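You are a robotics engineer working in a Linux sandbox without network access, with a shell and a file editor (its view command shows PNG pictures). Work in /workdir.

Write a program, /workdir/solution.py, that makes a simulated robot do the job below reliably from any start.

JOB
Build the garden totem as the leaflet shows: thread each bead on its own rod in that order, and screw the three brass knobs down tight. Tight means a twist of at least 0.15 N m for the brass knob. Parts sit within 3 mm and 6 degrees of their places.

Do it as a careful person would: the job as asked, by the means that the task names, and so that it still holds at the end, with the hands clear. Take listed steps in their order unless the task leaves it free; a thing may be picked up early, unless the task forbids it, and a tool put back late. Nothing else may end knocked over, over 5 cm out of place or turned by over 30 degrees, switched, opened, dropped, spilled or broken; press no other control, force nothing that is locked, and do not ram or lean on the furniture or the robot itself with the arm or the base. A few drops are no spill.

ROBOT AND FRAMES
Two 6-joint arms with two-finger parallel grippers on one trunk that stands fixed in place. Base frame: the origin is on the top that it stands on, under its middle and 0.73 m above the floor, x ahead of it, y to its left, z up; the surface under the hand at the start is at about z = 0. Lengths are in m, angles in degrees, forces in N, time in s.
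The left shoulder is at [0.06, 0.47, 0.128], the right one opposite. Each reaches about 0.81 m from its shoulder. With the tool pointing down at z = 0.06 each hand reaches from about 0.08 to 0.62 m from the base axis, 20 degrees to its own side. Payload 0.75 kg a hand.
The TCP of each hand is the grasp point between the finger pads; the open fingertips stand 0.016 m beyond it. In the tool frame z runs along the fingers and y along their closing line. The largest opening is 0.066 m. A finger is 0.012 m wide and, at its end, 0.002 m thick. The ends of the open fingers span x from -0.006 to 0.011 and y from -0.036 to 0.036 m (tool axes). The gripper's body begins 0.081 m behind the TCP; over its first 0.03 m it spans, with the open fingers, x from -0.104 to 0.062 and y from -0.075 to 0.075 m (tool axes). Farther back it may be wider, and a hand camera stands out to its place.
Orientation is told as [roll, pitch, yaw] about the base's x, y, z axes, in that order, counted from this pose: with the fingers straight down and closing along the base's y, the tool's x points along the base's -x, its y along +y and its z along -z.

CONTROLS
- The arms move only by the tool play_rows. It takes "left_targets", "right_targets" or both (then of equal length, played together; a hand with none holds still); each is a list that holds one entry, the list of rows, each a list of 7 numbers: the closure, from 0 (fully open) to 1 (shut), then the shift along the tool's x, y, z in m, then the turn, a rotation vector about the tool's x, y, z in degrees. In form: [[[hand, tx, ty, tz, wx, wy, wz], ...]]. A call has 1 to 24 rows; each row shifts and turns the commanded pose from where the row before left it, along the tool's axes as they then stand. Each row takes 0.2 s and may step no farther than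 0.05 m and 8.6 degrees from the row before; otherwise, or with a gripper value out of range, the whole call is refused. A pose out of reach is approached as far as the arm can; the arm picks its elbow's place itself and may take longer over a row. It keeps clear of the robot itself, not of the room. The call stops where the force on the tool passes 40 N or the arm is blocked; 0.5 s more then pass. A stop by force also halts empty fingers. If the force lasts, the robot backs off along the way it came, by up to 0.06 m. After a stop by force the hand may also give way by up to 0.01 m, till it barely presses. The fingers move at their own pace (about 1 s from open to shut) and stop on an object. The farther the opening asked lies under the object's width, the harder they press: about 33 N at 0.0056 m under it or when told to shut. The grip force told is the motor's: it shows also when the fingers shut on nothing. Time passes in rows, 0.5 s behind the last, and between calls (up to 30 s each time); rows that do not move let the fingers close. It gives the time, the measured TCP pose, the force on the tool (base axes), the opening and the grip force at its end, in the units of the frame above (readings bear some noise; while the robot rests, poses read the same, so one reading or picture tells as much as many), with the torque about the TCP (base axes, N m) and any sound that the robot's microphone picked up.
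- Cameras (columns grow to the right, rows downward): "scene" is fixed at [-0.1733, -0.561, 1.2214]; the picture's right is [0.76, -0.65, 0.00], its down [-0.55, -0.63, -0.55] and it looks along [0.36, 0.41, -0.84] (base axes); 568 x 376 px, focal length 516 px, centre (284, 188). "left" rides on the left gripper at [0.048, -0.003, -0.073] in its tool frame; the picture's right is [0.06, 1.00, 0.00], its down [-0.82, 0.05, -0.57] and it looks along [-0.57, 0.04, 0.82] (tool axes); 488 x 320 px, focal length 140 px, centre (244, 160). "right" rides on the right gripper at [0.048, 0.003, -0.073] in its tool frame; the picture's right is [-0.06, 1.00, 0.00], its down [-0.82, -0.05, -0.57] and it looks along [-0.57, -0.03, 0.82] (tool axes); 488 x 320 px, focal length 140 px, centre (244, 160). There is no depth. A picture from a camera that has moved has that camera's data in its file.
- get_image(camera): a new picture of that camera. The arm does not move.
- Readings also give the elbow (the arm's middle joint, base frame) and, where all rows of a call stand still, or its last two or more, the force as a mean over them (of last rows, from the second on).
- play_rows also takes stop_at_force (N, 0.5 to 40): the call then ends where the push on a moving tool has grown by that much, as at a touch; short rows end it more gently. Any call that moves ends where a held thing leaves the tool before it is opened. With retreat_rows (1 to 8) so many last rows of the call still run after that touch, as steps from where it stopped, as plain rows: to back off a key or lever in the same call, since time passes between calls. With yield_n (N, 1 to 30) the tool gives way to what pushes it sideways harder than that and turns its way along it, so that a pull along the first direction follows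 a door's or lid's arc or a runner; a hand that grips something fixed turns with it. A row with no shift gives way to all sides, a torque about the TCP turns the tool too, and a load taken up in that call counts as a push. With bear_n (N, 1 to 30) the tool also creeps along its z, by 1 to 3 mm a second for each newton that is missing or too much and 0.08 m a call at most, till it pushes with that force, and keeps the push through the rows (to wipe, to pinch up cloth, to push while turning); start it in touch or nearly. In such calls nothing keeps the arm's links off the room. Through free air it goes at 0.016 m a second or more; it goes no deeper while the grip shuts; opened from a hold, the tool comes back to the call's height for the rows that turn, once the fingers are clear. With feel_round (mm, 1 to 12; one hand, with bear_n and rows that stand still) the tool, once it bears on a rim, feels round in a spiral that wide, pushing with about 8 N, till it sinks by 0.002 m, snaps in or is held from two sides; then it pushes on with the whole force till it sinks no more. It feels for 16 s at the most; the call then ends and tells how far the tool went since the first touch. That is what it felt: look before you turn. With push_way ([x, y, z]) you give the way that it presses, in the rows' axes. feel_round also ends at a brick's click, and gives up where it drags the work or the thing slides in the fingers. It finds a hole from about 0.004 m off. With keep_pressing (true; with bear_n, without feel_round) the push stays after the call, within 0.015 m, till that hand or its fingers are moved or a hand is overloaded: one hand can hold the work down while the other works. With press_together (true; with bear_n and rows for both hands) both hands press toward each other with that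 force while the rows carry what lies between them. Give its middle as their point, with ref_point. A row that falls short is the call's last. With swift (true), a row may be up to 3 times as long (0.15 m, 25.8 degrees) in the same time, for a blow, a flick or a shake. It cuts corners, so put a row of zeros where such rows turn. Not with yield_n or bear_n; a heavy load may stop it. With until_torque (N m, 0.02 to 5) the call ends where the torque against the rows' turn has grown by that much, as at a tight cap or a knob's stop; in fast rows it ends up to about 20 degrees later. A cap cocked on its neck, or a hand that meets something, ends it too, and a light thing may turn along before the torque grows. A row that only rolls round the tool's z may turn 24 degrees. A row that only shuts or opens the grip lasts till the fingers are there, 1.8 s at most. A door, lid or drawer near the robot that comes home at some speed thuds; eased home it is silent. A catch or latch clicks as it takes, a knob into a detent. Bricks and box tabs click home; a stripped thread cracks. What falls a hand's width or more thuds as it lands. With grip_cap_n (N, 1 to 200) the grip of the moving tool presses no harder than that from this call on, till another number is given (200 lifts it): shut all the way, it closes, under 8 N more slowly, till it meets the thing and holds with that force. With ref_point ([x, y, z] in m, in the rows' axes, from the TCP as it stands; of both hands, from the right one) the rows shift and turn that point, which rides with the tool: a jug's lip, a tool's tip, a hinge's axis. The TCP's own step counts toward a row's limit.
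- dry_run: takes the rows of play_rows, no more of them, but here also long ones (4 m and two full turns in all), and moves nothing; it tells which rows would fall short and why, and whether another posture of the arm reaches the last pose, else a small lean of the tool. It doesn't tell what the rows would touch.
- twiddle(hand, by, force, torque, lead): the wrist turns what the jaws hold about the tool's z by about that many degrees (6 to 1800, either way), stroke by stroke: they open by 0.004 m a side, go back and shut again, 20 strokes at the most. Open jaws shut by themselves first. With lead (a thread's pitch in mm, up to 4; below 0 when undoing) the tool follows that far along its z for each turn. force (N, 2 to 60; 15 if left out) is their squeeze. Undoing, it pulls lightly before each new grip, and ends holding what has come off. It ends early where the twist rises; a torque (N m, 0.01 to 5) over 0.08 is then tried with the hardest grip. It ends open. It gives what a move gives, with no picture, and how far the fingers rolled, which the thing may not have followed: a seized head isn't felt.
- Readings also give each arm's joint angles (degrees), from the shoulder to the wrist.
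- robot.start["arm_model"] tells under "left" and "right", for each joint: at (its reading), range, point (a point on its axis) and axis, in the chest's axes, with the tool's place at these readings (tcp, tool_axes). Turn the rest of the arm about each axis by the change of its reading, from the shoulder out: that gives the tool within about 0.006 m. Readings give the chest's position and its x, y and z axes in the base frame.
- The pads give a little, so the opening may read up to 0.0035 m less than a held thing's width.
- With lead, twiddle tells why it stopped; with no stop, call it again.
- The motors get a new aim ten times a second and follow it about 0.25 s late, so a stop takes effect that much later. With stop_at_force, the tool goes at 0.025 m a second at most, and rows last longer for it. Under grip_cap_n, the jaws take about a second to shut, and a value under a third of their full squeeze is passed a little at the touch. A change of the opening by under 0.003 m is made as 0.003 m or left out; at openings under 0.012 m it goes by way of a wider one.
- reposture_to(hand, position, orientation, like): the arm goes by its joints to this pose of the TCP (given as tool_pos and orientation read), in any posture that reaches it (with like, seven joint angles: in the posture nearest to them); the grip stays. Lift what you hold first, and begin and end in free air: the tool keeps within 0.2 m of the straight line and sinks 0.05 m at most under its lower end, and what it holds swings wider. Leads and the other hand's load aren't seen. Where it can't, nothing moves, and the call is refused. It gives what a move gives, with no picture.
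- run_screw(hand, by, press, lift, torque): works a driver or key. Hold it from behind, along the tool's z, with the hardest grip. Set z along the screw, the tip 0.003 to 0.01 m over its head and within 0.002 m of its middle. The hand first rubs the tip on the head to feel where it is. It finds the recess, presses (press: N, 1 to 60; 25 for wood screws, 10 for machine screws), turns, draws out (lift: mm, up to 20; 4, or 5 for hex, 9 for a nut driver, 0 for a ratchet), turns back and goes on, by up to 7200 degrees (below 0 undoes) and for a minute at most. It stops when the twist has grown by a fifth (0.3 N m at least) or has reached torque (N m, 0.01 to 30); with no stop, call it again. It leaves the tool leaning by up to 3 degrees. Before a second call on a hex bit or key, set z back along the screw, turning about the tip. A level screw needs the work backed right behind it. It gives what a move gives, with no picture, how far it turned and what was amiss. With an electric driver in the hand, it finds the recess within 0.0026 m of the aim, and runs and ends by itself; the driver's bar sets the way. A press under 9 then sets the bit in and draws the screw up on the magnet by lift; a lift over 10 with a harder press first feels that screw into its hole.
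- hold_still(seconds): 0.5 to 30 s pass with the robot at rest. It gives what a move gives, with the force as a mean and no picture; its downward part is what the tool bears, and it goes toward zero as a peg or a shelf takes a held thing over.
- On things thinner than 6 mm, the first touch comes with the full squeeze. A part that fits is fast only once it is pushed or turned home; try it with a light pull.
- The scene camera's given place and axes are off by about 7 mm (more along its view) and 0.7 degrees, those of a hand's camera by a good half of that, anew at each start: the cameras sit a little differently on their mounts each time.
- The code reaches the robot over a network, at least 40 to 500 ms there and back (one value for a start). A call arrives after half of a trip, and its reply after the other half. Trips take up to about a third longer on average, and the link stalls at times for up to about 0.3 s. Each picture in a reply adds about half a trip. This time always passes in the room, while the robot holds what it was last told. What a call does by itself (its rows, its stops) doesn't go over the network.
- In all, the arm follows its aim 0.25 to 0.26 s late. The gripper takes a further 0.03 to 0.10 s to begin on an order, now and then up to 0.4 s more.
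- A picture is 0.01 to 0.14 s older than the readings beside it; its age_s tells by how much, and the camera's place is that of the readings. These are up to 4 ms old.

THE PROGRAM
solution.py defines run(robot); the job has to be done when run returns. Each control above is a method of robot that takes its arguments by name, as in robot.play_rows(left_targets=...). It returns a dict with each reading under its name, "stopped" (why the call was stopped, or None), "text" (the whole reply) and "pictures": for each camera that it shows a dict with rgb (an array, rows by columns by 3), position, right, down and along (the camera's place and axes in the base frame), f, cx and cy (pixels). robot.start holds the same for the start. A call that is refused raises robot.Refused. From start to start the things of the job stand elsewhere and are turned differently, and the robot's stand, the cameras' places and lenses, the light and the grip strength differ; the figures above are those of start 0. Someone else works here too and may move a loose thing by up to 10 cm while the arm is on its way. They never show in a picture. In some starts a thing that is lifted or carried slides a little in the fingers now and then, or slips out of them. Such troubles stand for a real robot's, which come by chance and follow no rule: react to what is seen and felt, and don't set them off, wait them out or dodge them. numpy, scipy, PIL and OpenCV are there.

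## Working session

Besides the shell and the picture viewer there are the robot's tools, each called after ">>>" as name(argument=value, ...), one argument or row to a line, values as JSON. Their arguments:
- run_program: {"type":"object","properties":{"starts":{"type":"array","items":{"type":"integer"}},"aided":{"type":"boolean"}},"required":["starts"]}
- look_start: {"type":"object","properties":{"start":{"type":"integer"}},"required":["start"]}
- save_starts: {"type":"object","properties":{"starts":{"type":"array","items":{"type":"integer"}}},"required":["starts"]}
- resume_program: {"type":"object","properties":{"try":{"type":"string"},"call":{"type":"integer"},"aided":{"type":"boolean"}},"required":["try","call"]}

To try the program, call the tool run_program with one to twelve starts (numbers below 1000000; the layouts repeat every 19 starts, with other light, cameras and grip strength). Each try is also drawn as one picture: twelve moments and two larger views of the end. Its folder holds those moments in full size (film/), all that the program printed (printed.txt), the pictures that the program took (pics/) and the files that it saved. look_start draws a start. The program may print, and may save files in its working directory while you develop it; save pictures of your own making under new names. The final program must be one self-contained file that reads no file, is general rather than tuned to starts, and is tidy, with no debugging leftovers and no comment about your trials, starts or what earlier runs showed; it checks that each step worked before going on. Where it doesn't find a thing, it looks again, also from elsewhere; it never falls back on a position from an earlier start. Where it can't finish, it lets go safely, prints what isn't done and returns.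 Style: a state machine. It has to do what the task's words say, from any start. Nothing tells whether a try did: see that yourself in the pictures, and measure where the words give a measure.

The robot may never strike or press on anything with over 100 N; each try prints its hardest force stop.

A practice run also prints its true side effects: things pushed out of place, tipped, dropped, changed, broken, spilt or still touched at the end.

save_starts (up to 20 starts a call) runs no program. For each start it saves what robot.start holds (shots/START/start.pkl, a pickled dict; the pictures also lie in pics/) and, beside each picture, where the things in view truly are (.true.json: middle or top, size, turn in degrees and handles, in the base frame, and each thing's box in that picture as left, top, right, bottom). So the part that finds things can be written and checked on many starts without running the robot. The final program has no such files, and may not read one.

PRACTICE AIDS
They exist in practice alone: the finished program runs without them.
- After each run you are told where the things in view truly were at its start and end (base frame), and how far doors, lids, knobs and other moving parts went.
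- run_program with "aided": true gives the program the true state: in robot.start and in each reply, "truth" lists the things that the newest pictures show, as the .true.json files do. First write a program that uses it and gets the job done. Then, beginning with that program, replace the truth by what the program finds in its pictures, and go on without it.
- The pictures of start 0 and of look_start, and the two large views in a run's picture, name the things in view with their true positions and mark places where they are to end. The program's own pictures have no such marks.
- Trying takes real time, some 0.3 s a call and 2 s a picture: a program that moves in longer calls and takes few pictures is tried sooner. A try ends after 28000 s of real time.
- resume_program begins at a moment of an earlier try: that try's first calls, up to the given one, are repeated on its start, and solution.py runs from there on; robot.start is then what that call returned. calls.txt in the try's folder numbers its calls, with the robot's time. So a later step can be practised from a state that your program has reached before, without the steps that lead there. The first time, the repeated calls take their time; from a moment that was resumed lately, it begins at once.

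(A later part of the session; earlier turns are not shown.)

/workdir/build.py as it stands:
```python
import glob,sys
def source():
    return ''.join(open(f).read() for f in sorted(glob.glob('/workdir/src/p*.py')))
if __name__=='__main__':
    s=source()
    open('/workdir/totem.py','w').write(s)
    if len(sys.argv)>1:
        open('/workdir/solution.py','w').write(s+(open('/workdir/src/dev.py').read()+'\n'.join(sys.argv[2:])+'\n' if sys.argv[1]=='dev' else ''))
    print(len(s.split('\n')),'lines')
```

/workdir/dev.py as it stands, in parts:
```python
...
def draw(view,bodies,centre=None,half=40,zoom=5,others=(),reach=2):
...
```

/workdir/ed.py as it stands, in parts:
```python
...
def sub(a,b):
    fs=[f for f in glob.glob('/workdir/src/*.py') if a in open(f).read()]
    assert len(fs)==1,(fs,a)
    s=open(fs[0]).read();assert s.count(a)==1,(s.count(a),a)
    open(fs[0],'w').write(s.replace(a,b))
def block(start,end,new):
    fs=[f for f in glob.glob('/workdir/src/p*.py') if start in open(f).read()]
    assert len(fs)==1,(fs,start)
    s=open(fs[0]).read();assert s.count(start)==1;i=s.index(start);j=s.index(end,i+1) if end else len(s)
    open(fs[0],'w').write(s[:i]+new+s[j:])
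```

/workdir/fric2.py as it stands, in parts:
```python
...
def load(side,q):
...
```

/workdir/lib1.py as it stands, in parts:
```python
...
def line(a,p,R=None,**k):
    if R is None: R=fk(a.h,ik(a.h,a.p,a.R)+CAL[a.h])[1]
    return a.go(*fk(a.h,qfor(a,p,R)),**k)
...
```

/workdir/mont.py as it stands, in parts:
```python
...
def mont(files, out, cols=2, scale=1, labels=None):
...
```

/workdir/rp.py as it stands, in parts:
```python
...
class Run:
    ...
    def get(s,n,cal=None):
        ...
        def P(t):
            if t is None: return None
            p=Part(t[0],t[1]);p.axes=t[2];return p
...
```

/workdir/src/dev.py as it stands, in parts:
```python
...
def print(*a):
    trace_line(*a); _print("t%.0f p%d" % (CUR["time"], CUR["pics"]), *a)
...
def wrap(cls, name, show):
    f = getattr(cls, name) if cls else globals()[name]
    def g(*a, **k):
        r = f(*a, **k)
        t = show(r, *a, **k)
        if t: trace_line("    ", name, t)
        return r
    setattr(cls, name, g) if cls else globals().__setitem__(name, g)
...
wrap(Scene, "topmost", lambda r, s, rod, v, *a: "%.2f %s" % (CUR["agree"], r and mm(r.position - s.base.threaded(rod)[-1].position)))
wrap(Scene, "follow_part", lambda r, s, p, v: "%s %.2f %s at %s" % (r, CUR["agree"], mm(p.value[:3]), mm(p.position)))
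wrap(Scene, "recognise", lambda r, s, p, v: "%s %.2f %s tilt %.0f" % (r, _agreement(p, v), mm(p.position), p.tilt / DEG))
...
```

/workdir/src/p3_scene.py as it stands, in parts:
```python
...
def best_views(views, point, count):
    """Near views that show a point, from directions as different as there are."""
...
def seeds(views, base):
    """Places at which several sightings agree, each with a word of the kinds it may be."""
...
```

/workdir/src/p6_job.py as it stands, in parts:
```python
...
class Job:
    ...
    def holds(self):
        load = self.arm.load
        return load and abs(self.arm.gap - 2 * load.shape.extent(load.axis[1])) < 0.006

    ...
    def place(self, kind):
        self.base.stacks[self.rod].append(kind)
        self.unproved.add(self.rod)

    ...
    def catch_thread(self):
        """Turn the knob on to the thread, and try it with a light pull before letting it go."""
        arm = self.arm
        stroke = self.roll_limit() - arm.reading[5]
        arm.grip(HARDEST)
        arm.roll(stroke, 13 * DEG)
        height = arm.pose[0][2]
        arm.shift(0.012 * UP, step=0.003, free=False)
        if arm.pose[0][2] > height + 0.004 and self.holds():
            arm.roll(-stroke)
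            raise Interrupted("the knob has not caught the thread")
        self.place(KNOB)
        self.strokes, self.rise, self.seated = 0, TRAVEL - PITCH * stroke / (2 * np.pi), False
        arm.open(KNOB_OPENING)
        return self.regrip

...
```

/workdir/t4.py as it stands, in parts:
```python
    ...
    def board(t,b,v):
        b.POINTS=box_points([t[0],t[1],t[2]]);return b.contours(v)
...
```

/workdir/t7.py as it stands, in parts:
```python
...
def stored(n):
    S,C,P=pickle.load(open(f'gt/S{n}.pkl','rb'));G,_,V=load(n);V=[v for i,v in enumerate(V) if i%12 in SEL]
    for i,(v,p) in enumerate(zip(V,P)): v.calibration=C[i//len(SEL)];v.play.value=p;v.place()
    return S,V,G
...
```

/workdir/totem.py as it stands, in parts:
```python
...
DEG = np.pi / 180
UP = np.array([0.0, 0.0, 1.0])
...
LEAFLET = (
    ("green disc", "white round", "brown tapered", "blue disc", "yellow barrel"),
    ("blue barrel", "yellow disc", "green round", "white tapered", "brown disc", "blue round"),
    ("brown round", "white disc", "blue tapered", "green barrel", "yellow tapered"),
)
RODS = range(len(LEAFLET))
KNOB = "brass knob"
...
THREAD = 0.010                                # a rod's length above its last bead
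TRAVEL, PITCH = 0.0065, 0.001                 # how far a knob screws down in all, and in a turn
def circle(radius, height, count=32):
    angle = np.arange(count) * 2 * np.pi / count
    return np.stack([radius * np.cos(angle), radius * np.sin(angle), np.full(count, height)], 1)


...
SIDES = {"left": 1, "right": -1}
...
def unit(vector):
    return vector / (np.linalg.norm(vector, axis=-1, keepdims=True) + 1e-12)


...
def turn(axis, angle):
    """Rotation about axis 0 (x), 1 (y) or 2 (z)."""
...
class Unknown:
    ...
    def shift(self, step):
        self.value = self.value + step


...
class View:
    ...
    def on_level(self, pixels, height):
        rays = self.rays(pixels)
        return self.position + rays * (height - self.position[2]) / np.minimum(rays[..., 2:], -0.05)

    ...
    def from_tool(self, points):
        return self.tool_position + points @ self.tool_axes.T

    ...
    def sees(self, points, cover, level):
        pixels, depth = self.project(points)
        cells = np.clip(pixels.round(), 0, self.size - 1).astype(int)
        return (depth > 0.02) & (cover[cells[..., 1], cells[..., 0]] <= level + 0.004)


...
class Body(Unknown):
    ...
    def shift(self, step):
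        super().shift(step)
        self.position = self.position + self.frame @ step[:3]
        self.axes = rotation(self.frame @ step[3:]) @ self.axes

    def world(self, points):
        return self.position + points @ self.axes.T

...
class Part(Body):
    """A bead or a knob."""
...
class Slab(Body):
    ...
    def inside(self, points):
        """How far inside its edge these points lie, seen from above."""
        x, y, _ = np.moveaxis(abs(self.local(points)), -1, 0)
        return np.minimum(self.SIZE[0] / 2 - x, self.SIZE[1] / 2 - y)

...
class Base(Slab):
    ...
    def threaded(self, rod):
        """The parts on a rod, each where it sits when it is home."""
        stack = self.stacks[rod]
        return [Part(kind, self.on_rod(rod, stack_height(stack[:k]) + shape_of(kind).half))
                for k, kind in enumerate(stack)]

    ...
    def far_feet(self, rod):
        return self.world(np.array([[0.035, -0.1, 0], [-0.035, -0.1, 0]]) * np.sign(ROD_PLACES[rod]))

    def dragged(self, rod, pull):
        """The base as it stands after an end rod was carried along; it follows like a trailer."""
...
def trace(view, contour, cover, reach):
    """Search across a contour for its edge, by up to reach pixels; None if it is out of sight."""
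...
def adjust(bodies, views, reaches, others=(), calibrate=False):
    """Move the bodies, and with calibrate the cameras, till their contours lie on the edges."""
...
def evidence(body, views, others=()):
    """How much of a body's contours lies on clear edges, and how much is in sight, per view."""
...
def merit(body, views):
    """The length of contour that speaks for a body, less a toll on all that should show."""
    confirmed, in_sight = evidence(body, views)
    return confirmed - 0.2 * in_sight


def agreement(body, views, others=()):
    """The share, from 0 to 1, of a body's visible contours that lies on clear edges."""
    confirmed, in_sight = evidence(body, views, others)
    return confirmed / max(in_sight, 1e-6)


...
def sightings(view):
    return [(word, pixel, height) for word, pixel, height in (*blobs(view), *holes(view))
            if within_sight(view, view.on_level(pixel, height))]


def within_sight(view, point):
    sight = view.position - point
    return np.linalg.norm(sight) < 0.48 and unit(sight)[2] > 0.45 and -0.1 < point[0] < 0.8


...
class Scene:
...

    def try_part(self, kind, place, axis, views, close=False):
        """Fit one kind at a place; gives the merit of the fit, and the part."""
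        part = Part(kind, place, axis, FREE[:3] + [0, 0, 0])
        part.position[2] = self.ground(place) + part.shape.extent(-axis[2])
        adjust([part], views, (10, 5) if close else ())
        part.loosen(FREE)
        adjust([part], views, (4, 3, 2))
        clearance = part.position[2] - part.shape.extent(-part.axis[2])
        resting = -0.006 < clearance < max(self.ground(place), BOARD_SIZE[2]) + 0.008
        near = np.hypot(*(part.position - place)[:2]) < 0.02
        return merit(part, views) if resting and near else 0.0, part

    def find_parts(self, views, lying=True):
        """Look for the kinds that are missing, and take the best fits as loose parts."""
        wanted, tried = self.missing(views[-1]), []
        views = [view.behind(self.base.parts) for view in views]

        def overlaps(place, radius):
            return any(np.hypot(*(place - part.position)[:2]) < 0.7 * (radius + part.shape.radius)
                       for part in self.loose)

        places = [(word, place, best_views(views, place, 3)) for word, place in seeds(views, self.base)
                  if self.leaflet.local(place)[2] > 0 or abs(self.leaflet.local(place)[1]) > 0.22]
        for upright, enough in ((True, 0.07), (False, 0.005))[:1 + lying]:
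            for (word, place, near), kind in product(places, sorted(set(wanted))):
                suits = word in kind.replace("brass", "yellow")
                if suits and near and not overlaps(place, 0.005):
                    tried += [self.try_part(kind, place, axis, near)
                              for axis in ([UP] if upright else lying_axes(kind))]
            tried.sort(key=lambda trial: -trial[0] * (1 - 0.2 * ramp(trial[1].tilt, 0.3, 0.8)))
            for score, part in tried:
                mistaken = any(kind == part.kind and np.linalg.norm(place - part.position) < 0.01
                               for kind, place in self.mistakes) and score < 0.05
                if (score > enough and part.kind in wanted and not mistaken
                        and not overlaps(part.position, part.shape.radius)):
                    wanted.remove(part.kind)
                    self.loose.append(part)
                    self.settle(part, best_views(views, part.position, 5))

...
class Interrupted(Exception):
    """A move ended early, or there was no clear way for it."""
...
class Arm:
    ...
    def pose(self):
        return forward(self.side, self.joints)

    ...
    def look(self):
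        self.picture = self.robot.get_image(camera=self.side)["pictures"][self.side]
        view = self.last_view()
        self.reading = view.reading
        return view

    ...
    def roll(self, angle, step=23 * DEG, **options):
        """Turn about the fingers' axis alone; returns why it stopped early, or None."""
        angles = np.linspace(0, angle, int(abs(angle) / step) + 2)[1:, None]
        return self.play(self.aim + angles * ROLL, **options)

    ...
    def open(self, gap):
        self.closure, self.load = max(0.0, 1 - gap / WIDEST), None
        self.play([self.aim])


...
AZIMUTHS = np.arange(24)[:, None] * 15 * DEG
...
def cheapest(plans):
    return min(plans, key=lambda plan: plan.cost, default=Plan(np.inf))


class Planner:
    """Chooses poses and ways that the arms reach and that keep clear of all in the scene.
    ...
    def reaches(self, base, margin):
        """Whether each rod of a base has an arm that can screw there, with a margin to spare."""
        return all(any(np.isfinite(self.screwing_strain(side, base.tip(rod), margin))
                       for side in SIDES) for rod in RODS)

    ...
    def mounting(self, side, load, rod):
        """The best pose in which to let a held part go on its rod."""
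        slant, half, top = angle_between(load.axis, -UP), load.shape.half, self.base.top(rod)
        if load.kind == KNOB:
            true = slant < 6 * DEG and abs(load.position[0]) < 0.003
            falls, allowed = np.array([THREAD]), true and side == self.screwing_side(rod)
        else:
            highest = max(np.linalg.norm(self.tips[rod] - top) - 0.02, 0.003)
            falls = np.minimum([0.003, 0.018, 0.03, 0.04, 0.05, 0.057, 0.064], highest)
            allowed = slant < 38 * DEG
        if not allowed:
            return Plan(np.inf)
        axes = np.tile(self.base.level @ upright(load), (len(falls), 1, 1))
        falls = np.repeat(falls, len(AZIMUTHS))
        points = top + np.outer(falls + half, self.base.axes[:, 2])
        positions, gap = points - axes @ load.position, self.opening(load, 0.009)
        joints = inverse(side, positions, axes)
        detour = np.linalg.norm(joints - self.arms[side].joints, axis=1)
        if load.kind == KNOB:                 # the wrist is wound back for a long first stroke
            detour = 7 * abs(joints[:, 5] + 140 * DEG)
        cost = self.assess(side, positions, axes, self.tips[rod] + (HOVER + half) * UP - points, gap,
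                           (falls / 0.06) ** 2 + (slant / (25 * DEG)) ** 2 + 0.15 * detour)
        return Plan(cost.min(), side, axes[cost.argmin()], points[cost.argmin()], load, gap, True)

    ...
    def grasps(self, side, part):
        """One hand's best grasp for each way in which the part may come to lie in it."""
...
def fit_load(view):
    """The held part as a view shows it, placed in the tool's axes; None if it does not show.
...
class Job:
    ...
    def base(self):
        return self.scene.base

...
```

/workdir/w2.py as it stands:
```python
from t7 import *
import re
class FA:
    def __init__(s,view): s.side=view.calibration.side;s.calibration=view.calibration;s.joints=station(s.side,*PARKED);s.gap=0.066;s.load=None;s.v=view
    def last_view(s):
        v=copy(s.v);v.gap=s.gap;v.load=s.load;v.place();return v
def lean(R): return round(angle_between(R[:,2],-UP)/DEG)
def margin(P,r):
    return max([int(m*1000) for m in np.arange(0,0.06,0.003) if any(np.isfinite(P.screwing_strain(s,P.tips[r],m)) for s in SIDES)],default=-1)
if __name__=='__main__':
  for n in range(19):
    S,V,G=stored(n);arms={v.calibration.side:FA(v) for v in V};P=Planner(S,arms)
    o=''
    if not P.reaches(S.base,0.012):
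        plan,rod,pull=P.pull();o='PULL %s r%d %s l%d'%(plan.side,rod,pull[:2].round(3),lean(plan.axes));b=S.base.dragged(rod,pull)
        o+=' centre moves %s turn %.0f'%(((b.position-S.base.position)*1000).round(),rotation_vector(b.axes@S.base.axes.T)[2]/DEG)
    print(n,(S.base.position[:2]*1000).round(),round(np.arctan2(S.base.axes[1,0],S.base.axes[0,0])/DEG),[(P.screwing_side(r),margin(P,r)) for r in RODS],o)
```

View /workdir/m.png

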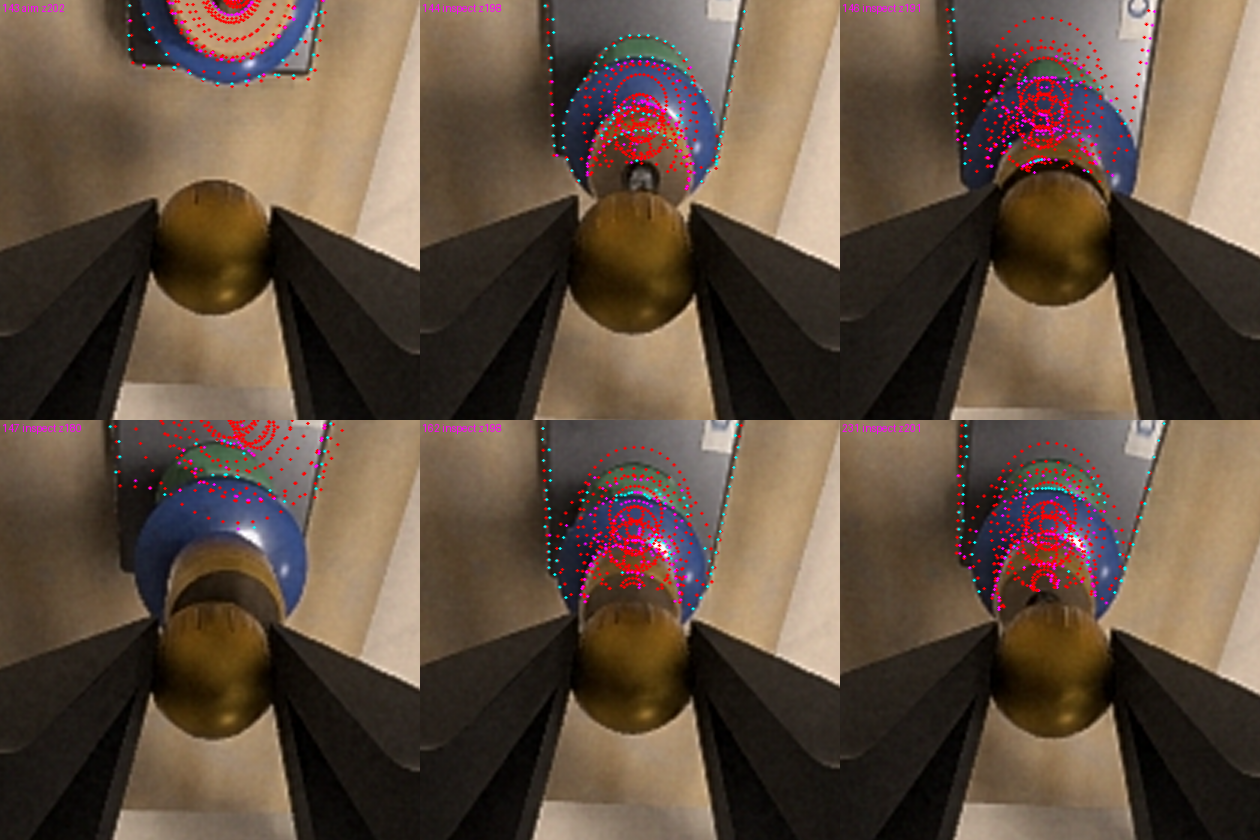

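```bash
cd /workdir && cat > e6.py <<'EOF'
from rp import *
np.set_printoptions(precision=1,suppress=True)
def play(S,rod,view,load):
    mouth=view.from_tool(load.position-load.shape.half*load.axis)
    beads=S.base.threaded(rod)[-2:];wide=max(beads,key=lambda b:b.shape.radius);o=[]
    for top in (S.base.top(rod),mouth-TRAVEL*UP):
        lift=top-S.base.top(rod)
        parts=[Part(b.kind,b.position+lift,UP,[0.002,0.002,0.004,0,0,0]) for b in beads]
        part=parts[beads.index(wide)]
        adjust([part],[view],(6,3,2),parts)
        o.append('%.2f gap %.1f %s'%(agreement(part,[view],parts),(mouth-S.base.top(rod)-part.position+wide.position)[2]*1000,part.value[:3]*1000))
    return 'nominal %.1f'%((mouth-S.base.top(rod))[2]*1000),o
R=Run('036_start41')
for n in (144,146,162,231,233,235):
    v,S=R.get(n);print(n,v.entry['state'],play(S,v.entry['rod'],v,fit_load(v)))
EOF
python e6.py; ls runs | tail -12
```

```text
144 inspect ('nominal 32.2', ['0.79 gap 32.5 [ 0.2  0.1 -0.2]', '0.31 gap 15.5 [-0.8 -3.8 -9. ]'])
146 inspect ('nominal 21.9', ['0.71 gap 6.1 [-3.   6.8 15.8]', '0.80 gap 3.5 [0.9 3.7 3. ]'])
162 inspect ('nominal 23.7', ['0.80 gap 22.4 [0.4 7.4 1.4]', '0.52 gap 11.6 [ 0.7  0.2 -5.1]'])
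231 inspect ('nominal 27.9', ['0.76 gap 27.3 [-0.3  7.4  0.6]', '0.38 gap 12.2 [ 2.  -1.4 -5.7]'])
233 inspect ('nominal 27.3', ['0.80 gap 27.0 [0.  5.7 0.3]', '0.37 gap 14.9 [-0.  -2.6 -8.4]'])
235 inspect ('nominal 30.6', ['0.17 gap 30.2 [0.3 3.1 0.4]', '0.34 gap 9.0 [ 1.2 -0.  -2.5]'])
027_start7
028_start1
029_start1
030_start7
031_start39
031_start45
032_start39
033_start39
034_start39
035_start39
036_start40
036_start41
```

```bash
cd /workdir && cat > tm.py <<'EOF'
import re,sys,collections
for run in sys.argv[1:]:
    rows=[(m[1],int(m[2]),int(m[3]),int(m[4])) for l in open(f'runs/{run}/trace.txt') if (m:=re.match(r'(\w+) t(\d+) c(\d+) p(\d+)',l))]
    T=collections.defaultdict(lambda:[0,0,0,0])
    for a,b in zip(rows,rows[1:]):
        t=T[a[0]];t[0]+=1;t[1]+=b[1]-a[1];t[2]+=b[2]-a[2];t[3]+=b[3]-a[3]
    print(run,{k:tuple(v) for k,v in T.items()})
EOF
python tm.py 036_start40 036_start41; sed -n '470,530p' runs/036_start40/trace.txt | cut -c1-100
```

```text
036_start40 {'survey': (1, 86, 48, 20), 'approach': (23, 238, 95, 23), 'grasp': (23, 220, 84, 0), 'inspect': (21, 0, 21, 21), 'aim': (19, 95, 41, 19), 'thread': (19, 217, 106, 0), 'release': (16, 123, 48, 0), 'verify': (17, 48, 38, 19), 'search': (4, 193, 107, 48), 'examine': (8, 95, 45, 16), 'recover': (2, 6, 4, 0), 'catch_thread': (3, 30, 12, 0), 'regrip': (28, 331, 209, 28), 'screw': (22, 127, 44, 0), 'tighten': (6, 45, 51, 0), 'put_down': (2, 24, 10, 2), 'finish': (1, 6, 3, 0)}
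036_start41 {'survey': (1, 111, 49, 20), 'approach': (32, 360, 122, 32), 'grasp': (32, 389, 134, 0), 'inspect': (45, 0, 45, 45), 'aim': (35, 261, 84, 34), 'thread': (29, 398, 147, 0), 'release': (18, 158, 54, 0), 'verify': (18, 81, 46, 22), 'recover': (10, 20, 10, 0), 'examine': (19, 251, 110, 38), 'put_down': (12, 242, 72, 12), 'search': (2, 97, 41, 19), 'catch_thread': (8, 106, 32, 0), 'regrip': (19, 298, 152, 19), 'screw': (16, 117, 32, 0), 'tighten': (3, 34, 26, 0), 'finish': (1, 4, 3, 0)}
     move [ -0.4  1. -11.8]
regrip t1163 c563 p148 cpu64 rod 0 brass knob #1
     topmost 0.53 [0.2 0.3 5.7]
     move [-0.8 1.1 -1.6]
     centre [ 0.3 0.1 -0.9]
screw t1173 c569 p149 cpu64 rod 0 brass knob #1
     roll 300 -> 149 twist 0.05 gap 23.8
regrip t1179 c571 p149 cpu64 rod 0 brass knob #1
     topmost 0.49 [1.5 0.4 4.9]
     centre [ 0.4 -0.3 1.8]
screw t1184 c574 p150 cpu64 rod 0 brass knob #1
     roll 300 -> 150 twist 0.01 gap 23.8
regrip t1191 c576 p150 cpu64 rod 0 brass knob #1
     topmost 0.48 [ 0.7 -0.  4. ]
     centre [-0.  0.1 4.5]
screw t1199 c582 p151 cpu64 rod 0 brass knob #1
     roll 300 -> 149 twist 0.03 gap 24.1
regrip t1206 c584 p151 cpu64 rod 0 brass knob #1
     topmost 0.45 [ 0.6 -0.3 3.2]
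     move [-1.9 -0.2 -0.1]
     centre [-0.  0.2 -0.2]
screw t1214 c590 p152 cpu64 rod 0 brass knob #1
     roll 300 -> 149 twist 0.01 gap 23.8
regrip t1221 c592 p152 cpu64 rod 0 brass knob #1
     topmost 0.41 [ 0.6 -0.2 2.4]
     move [-1.5 0.6 -0.7]
     move [-0.6 0.5 -0.5]
     centre [ 0.  1.7 -1.7]
screw t1236 c601 p153 cpu65 rod 0 brass knob #1
     roll 300 -> 150 twist 0.03 gap 23.9
regrip t1242 c603 p153 cpu65 rod 0 brass knob #1
     topmost 0.47 [-0.9 1.7 1.6]
     centre [-0.  0.4 2.9]
screw t1251 c609 p154 cpu65 rod 0 brass knob #1
     roll 300 -> 150 twist 0.05 gap 24.1
regrip t1257 c611 p154 cpu65 rod 0 brass knob #1
     topmost 0.49 [ 0.2 -0.1 0.7]
     move [-1.3 0.6 -1.3]
     move [-0.5 -0. -1.7]
     centre [-0.5 -0. -1.7]
screw t1266 c616 p155 cpu65 rod 0 brass knob #1
    ! 1267.8 [] stopped in row 7 (left hand): the torque grew by the amount asked; the commanded pos
     roll 299 -> -72 twist -0.11 gap 23.9
regrip t1269 c618 p155 cpu65 rod 0 brass knob #1
     topmost 0.50 [ 0.3 -0.4 0.5]
     centre [-0.5 0.7 -5. ]
tighten t1278 c626 p156 cpu65 rod 0 brass knob #1
     roll 3 -> -148 twist 0.16 gap 23.8
     roll 3 -> -145 twist 0.18 gap 23.8
     roll 3 -> -142 twist 0.19 gap 23.8
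     roll 3 -> -139 twist 0.16 gap 23.8
     roll 3 -> -136 twist 0.17 gap 23.8
     roll 3 -> -133 twist 0.17 gap 23.8
     roll 3 -> -130 twist 0.17 gap 23.8
regrip t1285 c634 p156 cpu65 rod 0 brass knob #1
     topmost 0.44 [-2.1 0.7 0.5]
     move [-0.5 0.7 -0.1]
     move [ 0.4 -0.5 -0.2]
     centre [ 0.4 -0.5 -0.2]
tighten t1292 c639 p157 cpu65 rod 0 brass knob #1
     roll 3 -> -93 twist 0.14 gap 23.9
```

```bash
cd /workdir && grep -n "tighten t" -A7 runs/036_start40/trace.txt runs/036_start41/trace.txt -h | grep -E "roll|tighten" | awk '/tighten/{printf "\n%s %s rod%s:",$1,$2,$7} /roll/{printf " %s@%s",$7,$5}'; echo; grep -h "roll [23][0-9][0-9]" runs/036_start4?/trace.txt | awk '{printf "%s@%s ",$6,$4}'; echo; grep -n -B6 -A22 "held thing left" runs/036_start40/trace.txt | grep -v "centre\|  move" | cut -c1-120 | head -75
```

```text
516:tighten t1278 rod0: 0.16@-148 0.18@-145 0.19@-142 0.16@-139 0.17@-136 0.17@-133 0.17@-130
529:tighten t1292 rod0: 0.14@-93 0.16@-90 0.21@-87 0.29@-84 0.27@-81 0.23@-78 0.11@-74
630:tighten t1543 rod2: 0.14@-147 0.11@-144 0.18@-141 0.16@-138 0.19@-135 0.19@-132 0.25@-130
730:tighten t1793 rod1: 0.03@17 0.01@20 0.00@23 0.05@26 0.06@29 0.03@32 0.04@35
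765:tighten t1857 rod1: 0.13@-38 0.12@-35 0.13@-32 0.17@-29 0.11@-26 0.18@-23 0.20@-20
778:tighten t1870 rod1: 0.13@17 0.14@20 0.17@23 0.18@26 0.23@29 0.19@32 0.17@35
793:tighten t2177 rod2: 0.13@-39 0.17@-35 0.18@-33 0.22@-29 0.24@-27 0.26@-24 0.23@-20
910:tighten t2545 rod1: 0.13@-147 0.09@-144 0.16@-141 0.15@-138 0.12@-135 0.12@-132 0.18@-129
924:tighten t2573 rod1: 0.16@-93 0.16@-90 0.17@-87 0.16@-84 0.22@-81 0.22@-78 0.22@-75
0.05@149 0.01@150 0.03@149 0.01@149 0.03@150 0.05@150 -0.11@-72 0.03@149 -0.01@150 0.04@149 0.04@149 0.03@150 0.04@149 -0.11@-78 0.00@149 0.01@149 0.03@149 0.04@149 0.04@149 -0.03@-141 0.04@149 -0.09@-86 0.03@149 0.03@149 -0.05@-59 -0.04@-77 0.07@149 0.03@149 0.05@149 0.08@149 -0.15@-98 0.02@149 0.02@150 0.04@149 0.04@150 0.08@149 0.01@150 -0.06@-60 
168-approach t510 c248 p78 cpu31 rod 0 brown tapered #1
169-     best_plan right cost 1.6 lean 14 slant 14 rod False at [ 168.7 -246.3  11.6] gap 61
170-     follow_part True 0.61 [-0.3 -0.5 -1.2] at [ 168.4 -246.9  10.3]
171-grasp t528 c254 p79 cpu32 rod 0 brown tapered #1
174:    ! 537.3 [] stopped in row 11 (right hand): the held thing left the tool; the commanded pose is now the measured 
175:grasp: stopped in row 11 (right hand): the held thing left the tool; the commanded pose is now the measured one
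176-recover t537 c257 p79 cpu32 rod 0 brown tapered #1
177-search t540 c259 p79 cpu32 rod 0 brown tapered #2
178-     follow_base True 0.53 [ 0.6 -1. -0.9] [-0.1 -0.8 -0.2]
179-     review found; last brown tapered [ 187. -197.9  11.5]
180-examine t581 c282 p89 cpu34 rod 0 brown tapered #3
181-     recognise True 0.69 [ 187.1 -197.4  11.7] tilt 0
182-approach t589 c287 p91 cpu34 rod 0 brown tapered #3
183-     best_plan right cost 1.7 lean 14 slant 14 rod False at [ 187.1 -197.4  11.7] gap 61
184-     follow_part True 0.78 [-0.3 -0.2 -0.4] at [ 186.8 -197.6  11.3]
185-grasp t593 c290 p92 cpu35 rod 0 brown tapered #3
189-inspect t602 c293 p92 cpu35 rod 0 brown tapered #3
190-     fit_load 0.67 [2. 0. 6.3] tilt 14 (was [ 2. -0.  6.7] 14) gap 41.9
191-     best_plan right cost 1.2 lean 14 slant 14 rod True at [349.9 25.3 128. ] gap 52
192-aim t602 c294 p93 cpu35 rod 0 brown tapered #3
193-     fit_load 0.58 [1.9 0.1 6.1] tilt 14 (was [2. 0. 6.3] 14) gap 41.9
194-     follow_base True 0.49 [-0.1 0.4 0.2] [ 0.1 -0.7 -0.1]
195-     follow_rod True 0.33 [-0.1 -0.4 -0. ] tip [349.5 24.7 163.5]
196-     best_plan right cost 0.9 lean 14 slant 14 rod True at [349.9 24.7 129.1] gap 52
197-thread t607 c296 p94 cpu35 rod 0 brown tapered #3
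--
384-approach t942 c458 p123 cpu44 rod 2 yellow tapered #1
385-     best_plan left cost 0.6 lean 0 slant 0 rod False at [421.4 181.5 23.8] gap 61
386-     follow_part True 0.63 [ 0.3 0.7 -0.2] at [421.6 182.1 23.6]
387-grasp t954 c463 p124 cpu45 rod 2 yellow tapered #1
390:    ! 963.3 [] stopped in row 11 (left hand): the held thing left the tool; the commanded pose is now the measured o
391:grasp: stopped in row 11 (left hand): the held thing left the tool; the commanded pose is now the measured one
392-recover t963 c466 p124 cpu45 rod 2 yellow tapered #1
393-search t966 c468 p124 cpu45 rod 2 yellow tapered #2
394-     follow_base True 0.45 [-0.  1.1 -0.5] [ 0.1 -1.   0.3]
395-     review found; last yellow tapered [433.5 185.8 24.5]
396-examine t1002 c488 p133 cpu52 rod 2 yellow tapered #3
397-     recognise True 0.46 [433.3 184.8 23.7] tilt 0
398-approach t1017 c493 p135 cpu52 rod 2 yellow tapered #3
399-     best_plan left cost 1.0 lean 7 slant 7 rod False at [433.3 184.8 23.7] gap 61
400-     follow_part True 0.58 [-0.4 1.3 -0.1] at [432.9 186.1 23.6]
401-grasp t1026 c497 p136 cpu53 rod 2 yellow tapered #3
405-inspect t1035 c500 p136 cpu53 rod 2 yellow tapered #3
406-     fit_load 0.39 [1.6 0. 6.4] tilt -7 (was [ 2.4 -0.  5.6] -7) gap 41.8
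407-     best_plan left cost 0.3 lean 7 slant 7 rod True at [201.6 -36.5 147.8] gap 52
408-aim t1035 c501 p137 cpu53 rod 2 yellow tapered #3
409-     fit_load 0.37 [2.1 0. 5.7] tilt -7 (was [1.6 0. 6.4] -7) gap 41.8
410-     follow_base True 0.18 [-0.3 0.6 -0.9] [-0.1 -0.7 -0.1]
411-     follow_rod True 0.22 [-0.5 0.2 -0. ] tip [201.1 -35.2 166.3]
412-     best_plan left cost 0.2 lean 7 slant 7 rod True at [201.4 -35.2 147.9] gap 52
413-thread t1040 c503 p138 cpu55 rod 2 yellow tapered #3
```

```bash
cd /workdir && python - <<'EOF'
from ed import *
sub('''    def try_part(self''','''    def gap_below(self, knob, rod, view):
        """How high a held knob is over a rod's beads, which may have come up with it or not."""
        mouth, fits = view.from_tool(knob.position - knob.shape.half * knob.axis), []
        gap = mouth - self.base.top(rod)
        for lift in (0 * UP, gap - TRAVEL * UP):
            beads = [Part(bead.kind, bead.position + lift, UP, [0.002, 0.002, 0.004, 0, 0, 0])
                     for bead in self.base.threaded(rod)[-2:]]
            wide = max(beads, key=lambda bead: bead.shape.radius)
            adjust([wide], [view], (6, 3, 2), beads)
            fits.append((agreement(wide, [view], beads), (gap - lift - wide.value[:3])[2]))
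        return max(fits)[1]

    def try_part(self''')
block('''        height = arm.pose[0][2]
''','''        self.place(KNOB)
        self.strokes, self.rise''','''        before = arm.pose[0]
        arm.shift(0.012 * UP, step=0.003, free=False)
        if arm.pose[0][2] > before[2] + 0.003 and self.holds():
            view = arm.look()
            if self.scene.gap_below(fit_load(view) or arm.load, self.rod, view) > THREAD:
                arm.roll(-stroke)
                raise Interrupted("the knob has not caught the thread")
            arm.shift(before - arm.pose[0], step=0.003, free=False)
''')
sub("true = slant < 6 * DEG and abs(load.position[0]) < 0.003","true = slant < 6 * DEG and abs(load.position[0]) < 0.003 and load.position[2] > 0")
sub('''wrap(Scene, "follow_part"''','''wrap(Scene, "gap_below", lambda r, s, k, rod, v: "%.1f" % (r * 1000))
wrap(Scene, "follow_part"''')
EOF
cat ed.py; grep -n "def catch_thread" -A22 src/p6_job.py; grep -n -B8 -A4 "^search" runs/036_start40/trace.txt | grep -v "centre\|  move" | cut -c1-120 | grep -v "t5[0-9][0-9]\|t9[0-9][0-9]" | tail -42
```

```text
import glob
def sub(a,b):
    fs=[f for f in glob.glob('/workdir/src/*.py') if a in open(f).read()]
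    assert len(fs)==1,(fs,a)
    s=open(fs[0]).read();assert s.count(a)==1,(s.count(a),a)
    open(fs[0],'w').write(s.replace(a,b))
def block(start,end,new):
    fs=[f for f in glob.glob('/workdir/src/p*.py') if start in open(f).read()]
    assert len(fs)==1,(fs,start)
    s=open(fs[0]).read();assert s.count(start)==1;i=s.index(start);j=s.index(end,i+1) if end else len(s)
    open(fs[0],'w').write(s[:i]+new+s[j:])
373:    def catch_thread(self):
374-        """Turn the knob on to the thread, and try it with a light pull before letting it go."""
375-        arm = self.arm
376-        stroke = self.roll_limit() - arm.reading[5]
377-        arm.grip(HARDEST)
378-        arm.roll(stroke, 13 * DEG)
379-        before = arm.pose[0]
380-        arm.shift(0.012 * UP, step=0.003, free=False)
381-        if arm.pose[0][2] > before[2] + 0.003 and self.holds():
382-            view = arm.look()
383-            if self.scene.gap_below(fit_load(view) or arm.load, self.rod, view) > THREAD:
384-                arm.roll(-stroke)
385-                raise Interrupted("the knob has not caught the thread")
386-            arm.shift(before - arm.pose[0], step=0.003, free=False)
387-        self.place(KNOB)
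388-        self.strokes, self.rise, self.seated = 0, TRAVEL - PITCH * stroke / (2 * np.pi), False
389-        arm.open(KNOB_OPENING)
390-        return self.regrip
391-
392-    def screw(self):
393-        """Turn the knob by one stroke of the wrist, or till it meets its seat."""
394-        arm, start = self.arm, self.arm.reading[5]
395-        stopped = arm.roll(self.roll_limit() - start, 13 * DEG, until_torque=SEATING_TWIST)
71-release t218 c103 p31 cpu17 rod 2 brown round #1
74-verify t227 c106 p31 cpu17 rod 2 brown round #1
75-     follow_base True 0.48 [-0.1 0.6 -3.6] [ 0.5 -0.9 -0.2]
76-     topmost 0.43 [-0.6 -1.1 -2.1]
77:search t229 c108 p32 cpu17 rod 0 white round #1
78-     follow_base True 0.47 [-0.4 -0.5 0.1] [ 0.3 -0.9 -0.3]
79-     follow_base True 0.49 [ 0. -0.7 -0.9] [ 0.2 -0.8  0.1]
80-verify t308 c152 p52 cpu22 rod 0 white round #1
81-     follow_base True 0.50 [ 0.1 0.3 -1.8] [-0.2 -1.5  0. ]
82-     topmost 0.07 None
83-     follow_base True 0.08 [ 1.6 -0.1 -1.2] [ 0.2 -0.6  0.4]
84-     topmost 0.06 None
85-     follow_base True 0.58 [-1.8 0.8 -0.7] [ 0.2  0.1 -0.5]
86-     topmost 0.07 None
87-     follow_base True 0.15 [ 0.2 -0.6 -2. ] [-0.5 -1.3  0.2]
88:search t324 c158 p55 cpu25 rod 0 white round #2
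89-     follow_base True 0.53 [ 0. -0.5 -1. ] [ 0.2 -0.8  0. ]
90-     review found; last white round [ 223.7 -419.8  14. ]
91-examine t361 c178 p64 cpu27 rod 0 white round #3
92-     recognise True 0.41 [ 223.8 -418.7  13.9] tilt 0
--
169-     best_plan right cost 1.6 lean 14 slant 14 rod False at [ 168.7 -246.3  11.6] gap 61
170-     follow_part True 0.61 [-0.3 -0.5 -1.2] at [ 168.4 -246.9  10.3]
174-    ! 537.3 [] stopped in row 11 (right hand): the held thing left the tool; the commanded pose is now the measured 
175-grasp: stopped in row 11 (right hand): the held thing left the tool; the commanded pose is now the measured one
178-     follow_base True 0.53 [ 0.6 -1. -0.9] [-0.1 -0.8 -0.2]
179-     review found; last brown tapered [ 187. -197.9  11.5]
181-     recognise True 0.69 [ 187.1 -197.4  11.7] tilt 0
--
385-     best_plan left cost 0.6 lean 0 slant 0 rod False at [421.4 181.5 23.8] gap 61
386-     follow_part True 0.63 [ 0.3 0.7 -0.2] at [421.6 182.1 23.6]
390-    ! 963.3 [] stopped in row 11 (left hand): the held thing left the tool; the commanded pose is now the measured o
391-grasp: stopped in row 11 (left hand): the held thing left the tool; the commanded pose is now the measured one
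394-     follow_base True 0.45 [-0.  1.1 -0.5] [ 0.1 -1.   0.3]
395-     review found; last yellow tapered [433.5 185.8 24.5]
396-examine t1002 c488 p133 cpu52 rod 2 yellow tapered #3
397-     recognise True 0.46 [433.3 184.8 23.7] tilt 0
```

```bash
cd /workdir && cat > e7.py <<'EOF'
from rp import *
np.set_printoptions(precision=2,suppress=True)
R=Run('036_start40');P=np.array([0.2237,-0.4190,0.028]);ims=[];L=[]
for n in [*range(11,21),*range(33,53),*range(56,65)]:
    v,S=R.get(n,cal=66)
    if v.calibration.side!='right' or not(within_sight(v,P) and v.sees(P[None],v.bare,0).all()): continue
    s=[(w,(v.on_level(p,h)-P)[:2]*1000) for w,p,h in sightings(v) if np.linalg.norm((v.on_level(p,h)-P)[:2])<0.03]
    print(n,'d%.0f el%.0f'%(np.linalg.norm(v.position-P)*1000,np.degrees(np.arcsin(unit(v.position-P)[2]))),s)
    ims.append(draw(v,[],P,half=20,zoom=5));L.append(n)
mont(ims[:18],'m.png',6,1,L)
EOF
python e7.py
```

```text
11 d310 el64 [('white', array([-2.15,  1.05]))]
14 d449 el44 [('white', array([-1.2 ,  1.73]))]
20 d230 el51 [('white', array([-0.5 ,  3.68]))]
43 d311 el68 [('white', array([-1.23,  1.71]))]
46 d433 el47 [('white', array([-1.72,  1.83]))]
52 d230 el55 [('white', array([-1.85,  3.65]))]
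56 d326 el63 [('white', array([-2.23,  1.26]))]
59 d467 el43 [('white', array([0.44, 3.92]))]
```

View /workdir/m.png

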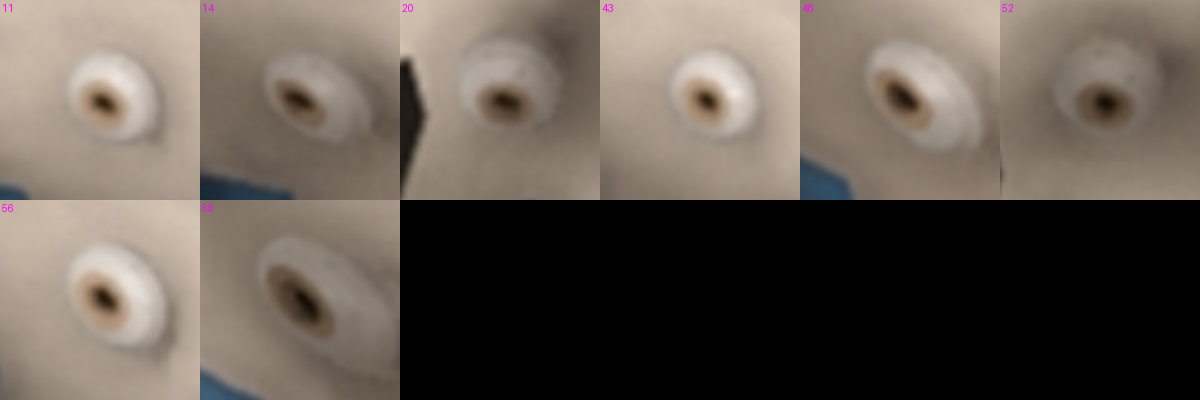

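```bash
cd /workdir && cat > e8.py <<'EOF'
from rp import *
np.set_printoptions(precision=2,suppress=True)
R=Run('036_start40');P=np.array([0.2237,-0.4190,0.02])
for ns in (range(1,21),range(33,53),range(56,65)):
    V=[R.get(n,cal=66)[0] for n in ns];S=R.get(ns[-1] if ns[0]>1 else 21)[1]
    for w,p in seeds(V,S.base):
        if np.linalg.norm(p-P)<0.03:
            near=best_views(V,p,3)
            for k in ('white round','white disc','white tapered'):
                s,q=S.try_part(k,p,UP,near);print(ns[0],[v.entry['n'] for v in near],k,'%.4f'%s,evidence(q,near)*1000,q.position*1000,'%.0f'%(q.tilt/DEG))
EOF
python e8.py; sed -n 180,200p src/p3_scene.py; grep -n "white" runs/036_start40/trace.txt | head
```

```text
1 [20, 11, 14] white round 0.0026 [ 38.86 181.11] [ 221.87 -416.92   12.34] 22
1 [20, 11, 14] white disc -0.0302 [ 22.98 265.97] [ 218.37 -414.46    8.55] 20
1 [20, 11, 14] white tapered 0.0000 [ 22.23 151.15] [ 220.54 -418.6     9.1 ] 42
33 [52, 43, 46] white round 0.0013 [ 38.42 185.4 ] [ 219.87 -416.06   12.93] 27
33 [52, 43, 46] white disc 0.0000 [ 24.14 240.4 ] [ 225.06 -421.31    2.18] 37
33 [52, 43, 46] white tapered 0.0000 [ 20.44 164.77] [ 221.08 -421.75    3.32] 44
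56 [56, 59] white round 0.0085 [ 51.99 217.45] [ 221.47 -415.68   14.58] 18
56 [56, 59] white disc -0.0358 [ 30.27 330.34] [ 219.46 -415.07    9.11] 10
56 [56, 59] white tapered -0.0118 [ 27.67 197.49] [ 222.57 -417.42   10.89] 36
        self.leaflet = max((self.try_leaflet(across, views[::2]) for across in (-0.06, -0.02, 0.02, 0.06)),
                           key=lambda leaflet: agreement(leaflet, views[::2]))
        self.loose, self.mistakes = [], []
        self.find_base(views, stacks)
        self.find_parts(views)
        self.refine(views)

    def try_leaflet(self, across, views):
        """Fit the leaflet, which stands behind the board, from a guess of how far to the left."""
        leaflet = Leaflet(self.board.world(BOARD_SIZE * [0.5, 0, -1] + [0.04, across, 0]),
                          self.board.axes @ turn(1, SHEET_LEAN - np.pi / 2),
                          [0.02, 0.03, 0.001, 0.003, 0.01, 0.06])
        adjust([leaflet], views, (14, 8, 5, 3))
        return leaflet

    def refine(self, views):
        """Fit all things and both calibrations together."""
        beads = [part for part in self.loose if part.kind != KNOB]
        adjust([self.board, self.base, *beads, Fingers(np.zeros(3))], views, (4, 3, 2),
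               self.bodies(), calibrate=True)
        adjust([self.leaflet], views, (3, 2), self.bodies())
77:search t229 c108 p32 cpu17 rod 0 white round #1
80:verify t308 c152 p52 cpu22 rod 0 white round #1
88:search t324 c158 p55 cpu25 rod 0 white round #2
90:     review found; last white round [ 223.7 -419.8  14. ]
91:examine t361 c178 p64 cpu27 rod 0 white round #3
93:approach t368 c183 p66 cpu28 rod 0 white round #3
96:grasp t377 c187 p67 cpu28 rod 0 white round #3
100:inspect t386 c190 p67 cpu28 rod 0 white round #3
103:aim t386 c191 p68 cpu29 rod 0 white round #3
108:thread t393 c194 p69 cpu29 rod 0 white round #3
```

```bash
cd /workdir && python - <<'EOF'
from ed import *
sub("((True, 0.07), (False, 0.005))","((True, 0.07), (False, -0.005))")
sub("return merit(part, views) if resting and near else 0.0, part","return merit(part, views) if resting and near else -1.0, part")
EOF
python build.py; cat > w6.py <<'EOF'
from w2 import *
ims=[]
for n in (5,7,11,15):
    S,V,G=stored(n);arms={v.calibration.side:FA(v) for v in V};P=Planner(S,arms)
    plan,rod,pull=P.pull();b=S.base.dragged(rod,pull)
    im=np.full((420,640,3),255,np.uint8)
    px=lambda p:(int(320-p[1]*800),int(420-(p[0]-0.08)*800))
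    def rect(s,c): cv2.polylines(im,[np.array([px(s.world(s.SIZE*[x/2,y/2,0])) for x,y in ((1,1),(1,-1),(-1,-1),(-1,1))])],True,c,1)
    rect(S.board,(150,100,0));rect(S.base,(0,0,0));rect(b,(255,0,0))
    cv2.line(im,px(S.leaflet.world(np.array([0,0.21,0]))),px(S.leaflet.world(np.array([0,-0.21,0]))),(0,0,255))
    for p in S.loose:
        cv2.circle(im,px(p.position),int(p.shape.radius*800),(0,120,0));cv2.putText(im,p.kind[:2]+p.kind.split()[1][:1]+('' if p.tilt<0.1 else str(int(p.tilt/DEG))),px(p.position),0,0.35,(0,0,0))
    print(n,plan.side,rod,pull,[margin(P,r) for r in RODS]);ims.append(im)
mont(ims,'m.png',2,1,[5,7,11,15])
EOF
python w6.py
```

```text
2025 lines
5 left 2 [-0.01    0.0173  0.    ] [6, 39, 24]
7 right 2 [0.08 0.   0.  ] [57, 15, -1]
11 right 0 [0.03 0.   0.  ] [-1, 24, 57]
15 left 2 [0.01 0.   0.  ] [57, 57, 3]
```

View /workdir/m.png

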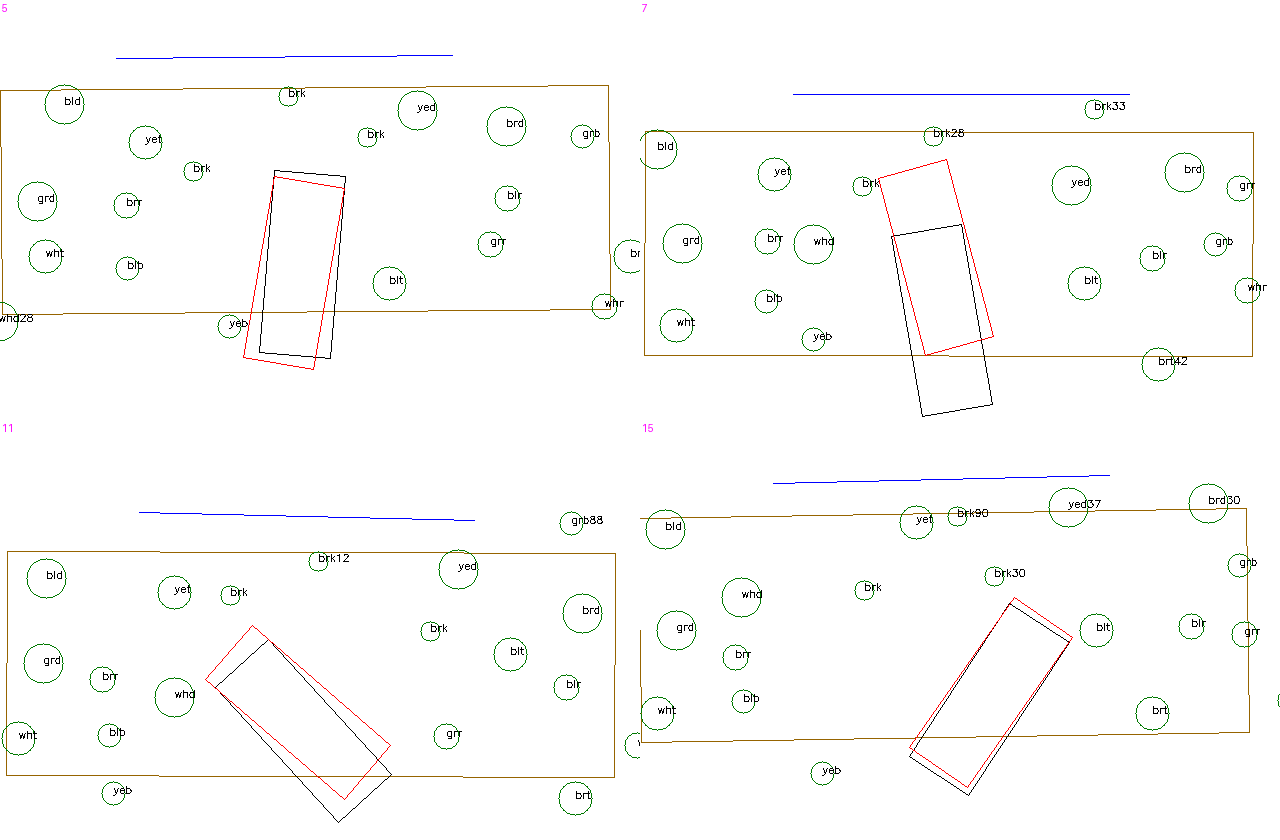

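```bash
cd /workdir && cat > w7.py <<'EOF'
from w2 import *
for n in (5,7):
    S,V,G=stored(n);arms={v.calibration.side:FA(v) for v in V};P=Planner(S,arms);base=S.base
    loose=P.balls[base.inside(P.balls[:,:3])<0];k=0
    for length, rod, azimuth in product(np.arange(0.01, 0.13, 0.01), (0, 2), AZIMUTHS[:, 0]):
        pull = length * turn(2, azimuth)[:, 0]
        moved= base.dragged(rod, pull)
        sliding = np.r_[base.far_feet(rod), moved.far_feet(rod)]
        clear=(-moved.inside(loose[:, :3])-loose[:, 3]).min()
        if S.board.inside(sliding).min() < 0.004 or clear<0.004 or not P.reaches(moved, 0.014): continue
        S.base=moved;moved.stacks=[list(s) for s in LEAFLET];Q=Planner(S,arms);t=time.time()
        near=[p for p in S.loose if moved.inside(p.position)>-0.09]
        o=['%s %.1f'%(p.kind[:9],cheapest([g for s in SIDES for g in Q.grasps(s,p)]).cost) for p in near]
        print(n,'%.2f'%length,rod,round(azimuth/DEG),'clear %.0f'%(clear*1000),o,'%.1fs'%(time.time()-t));S.base=base;k+=1
        if k>13: break
EOF
python w7.py
```

```text
5 0.02 2 120 clear 8 ['blue tape 0.3', 'brass kno 0.3', 'yellow ba inf'] 0.2s
5 0.02 2 135 clear 12 ['blue tape 0.3', 'brass kno 0.3', 'yellow ba inf'] 0.2s
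7 0.08 2 0 clear 8 ['brass kno inf', 'brass kno 0.9'] 0.1s
7 0.08 2 15 clear 13 ['brass kno inf', 'brass kno 0.8'] 0.1s
7 0.08 2 30 clear 16 ['yellow ba 0.2', 'brass kno inf', 'brass kno 0.7'] 0.2s
7 0.08 2 330 clear 20 ['brass kno 2.4', 'brass kno 0.6'] 0.1s
7 0.09 2 0 clear 8 ['brass kno inf', 'brass kno 0.9'] 0.1s
7 0.09 2 15 clear 12 ['brass kno inf', 'brass kno 0.9'] 0.1s
7 0.09 2 30 clear 15 ['white dis 0.4', 'yellow ba 0.2', 'brass kno inf', 'brass kno 0.8'] 0.3s
7 0.09 2 45 clear 20 ['white dis 0.4', 'yellow ba 0.3', 'brass kno 2.4', 'brass kno 0.7'] 0.3s
7 0.09 2 315 clear 42 ['white dis 0.3', 'blue tape 0.2', 'brass kno 1.2', 'brass kno 0.4'] 0.4s
7 0.09 2 330 clear 17 ['blue tape 0.2', 'brass kno 2.4', 'brass kno 0.7'] 0.3s
7 0.10 2 30 clear 14 ['white dis 0.4', 'yellow ba 0.2', 'brass kno inf', 'brass kno 0.8'] 0.3s
7 0.10 2 45 clear 19 ['white dis 0.4', 'yellow ba 0.4', 'brass kno inf', 'brass kno 0.7'] 0.3s
7 0.10 2 315 clear 37 ['white dis 0.3', 'blue tape 0.3', 'brass kno 1.6', 'brass kno 0.4'] 0.4s
7 0.10 2 330 clear 14 ['blue tape 0.3', 'brass kno inf', 'brass kno 0.7'] 0.2s
```

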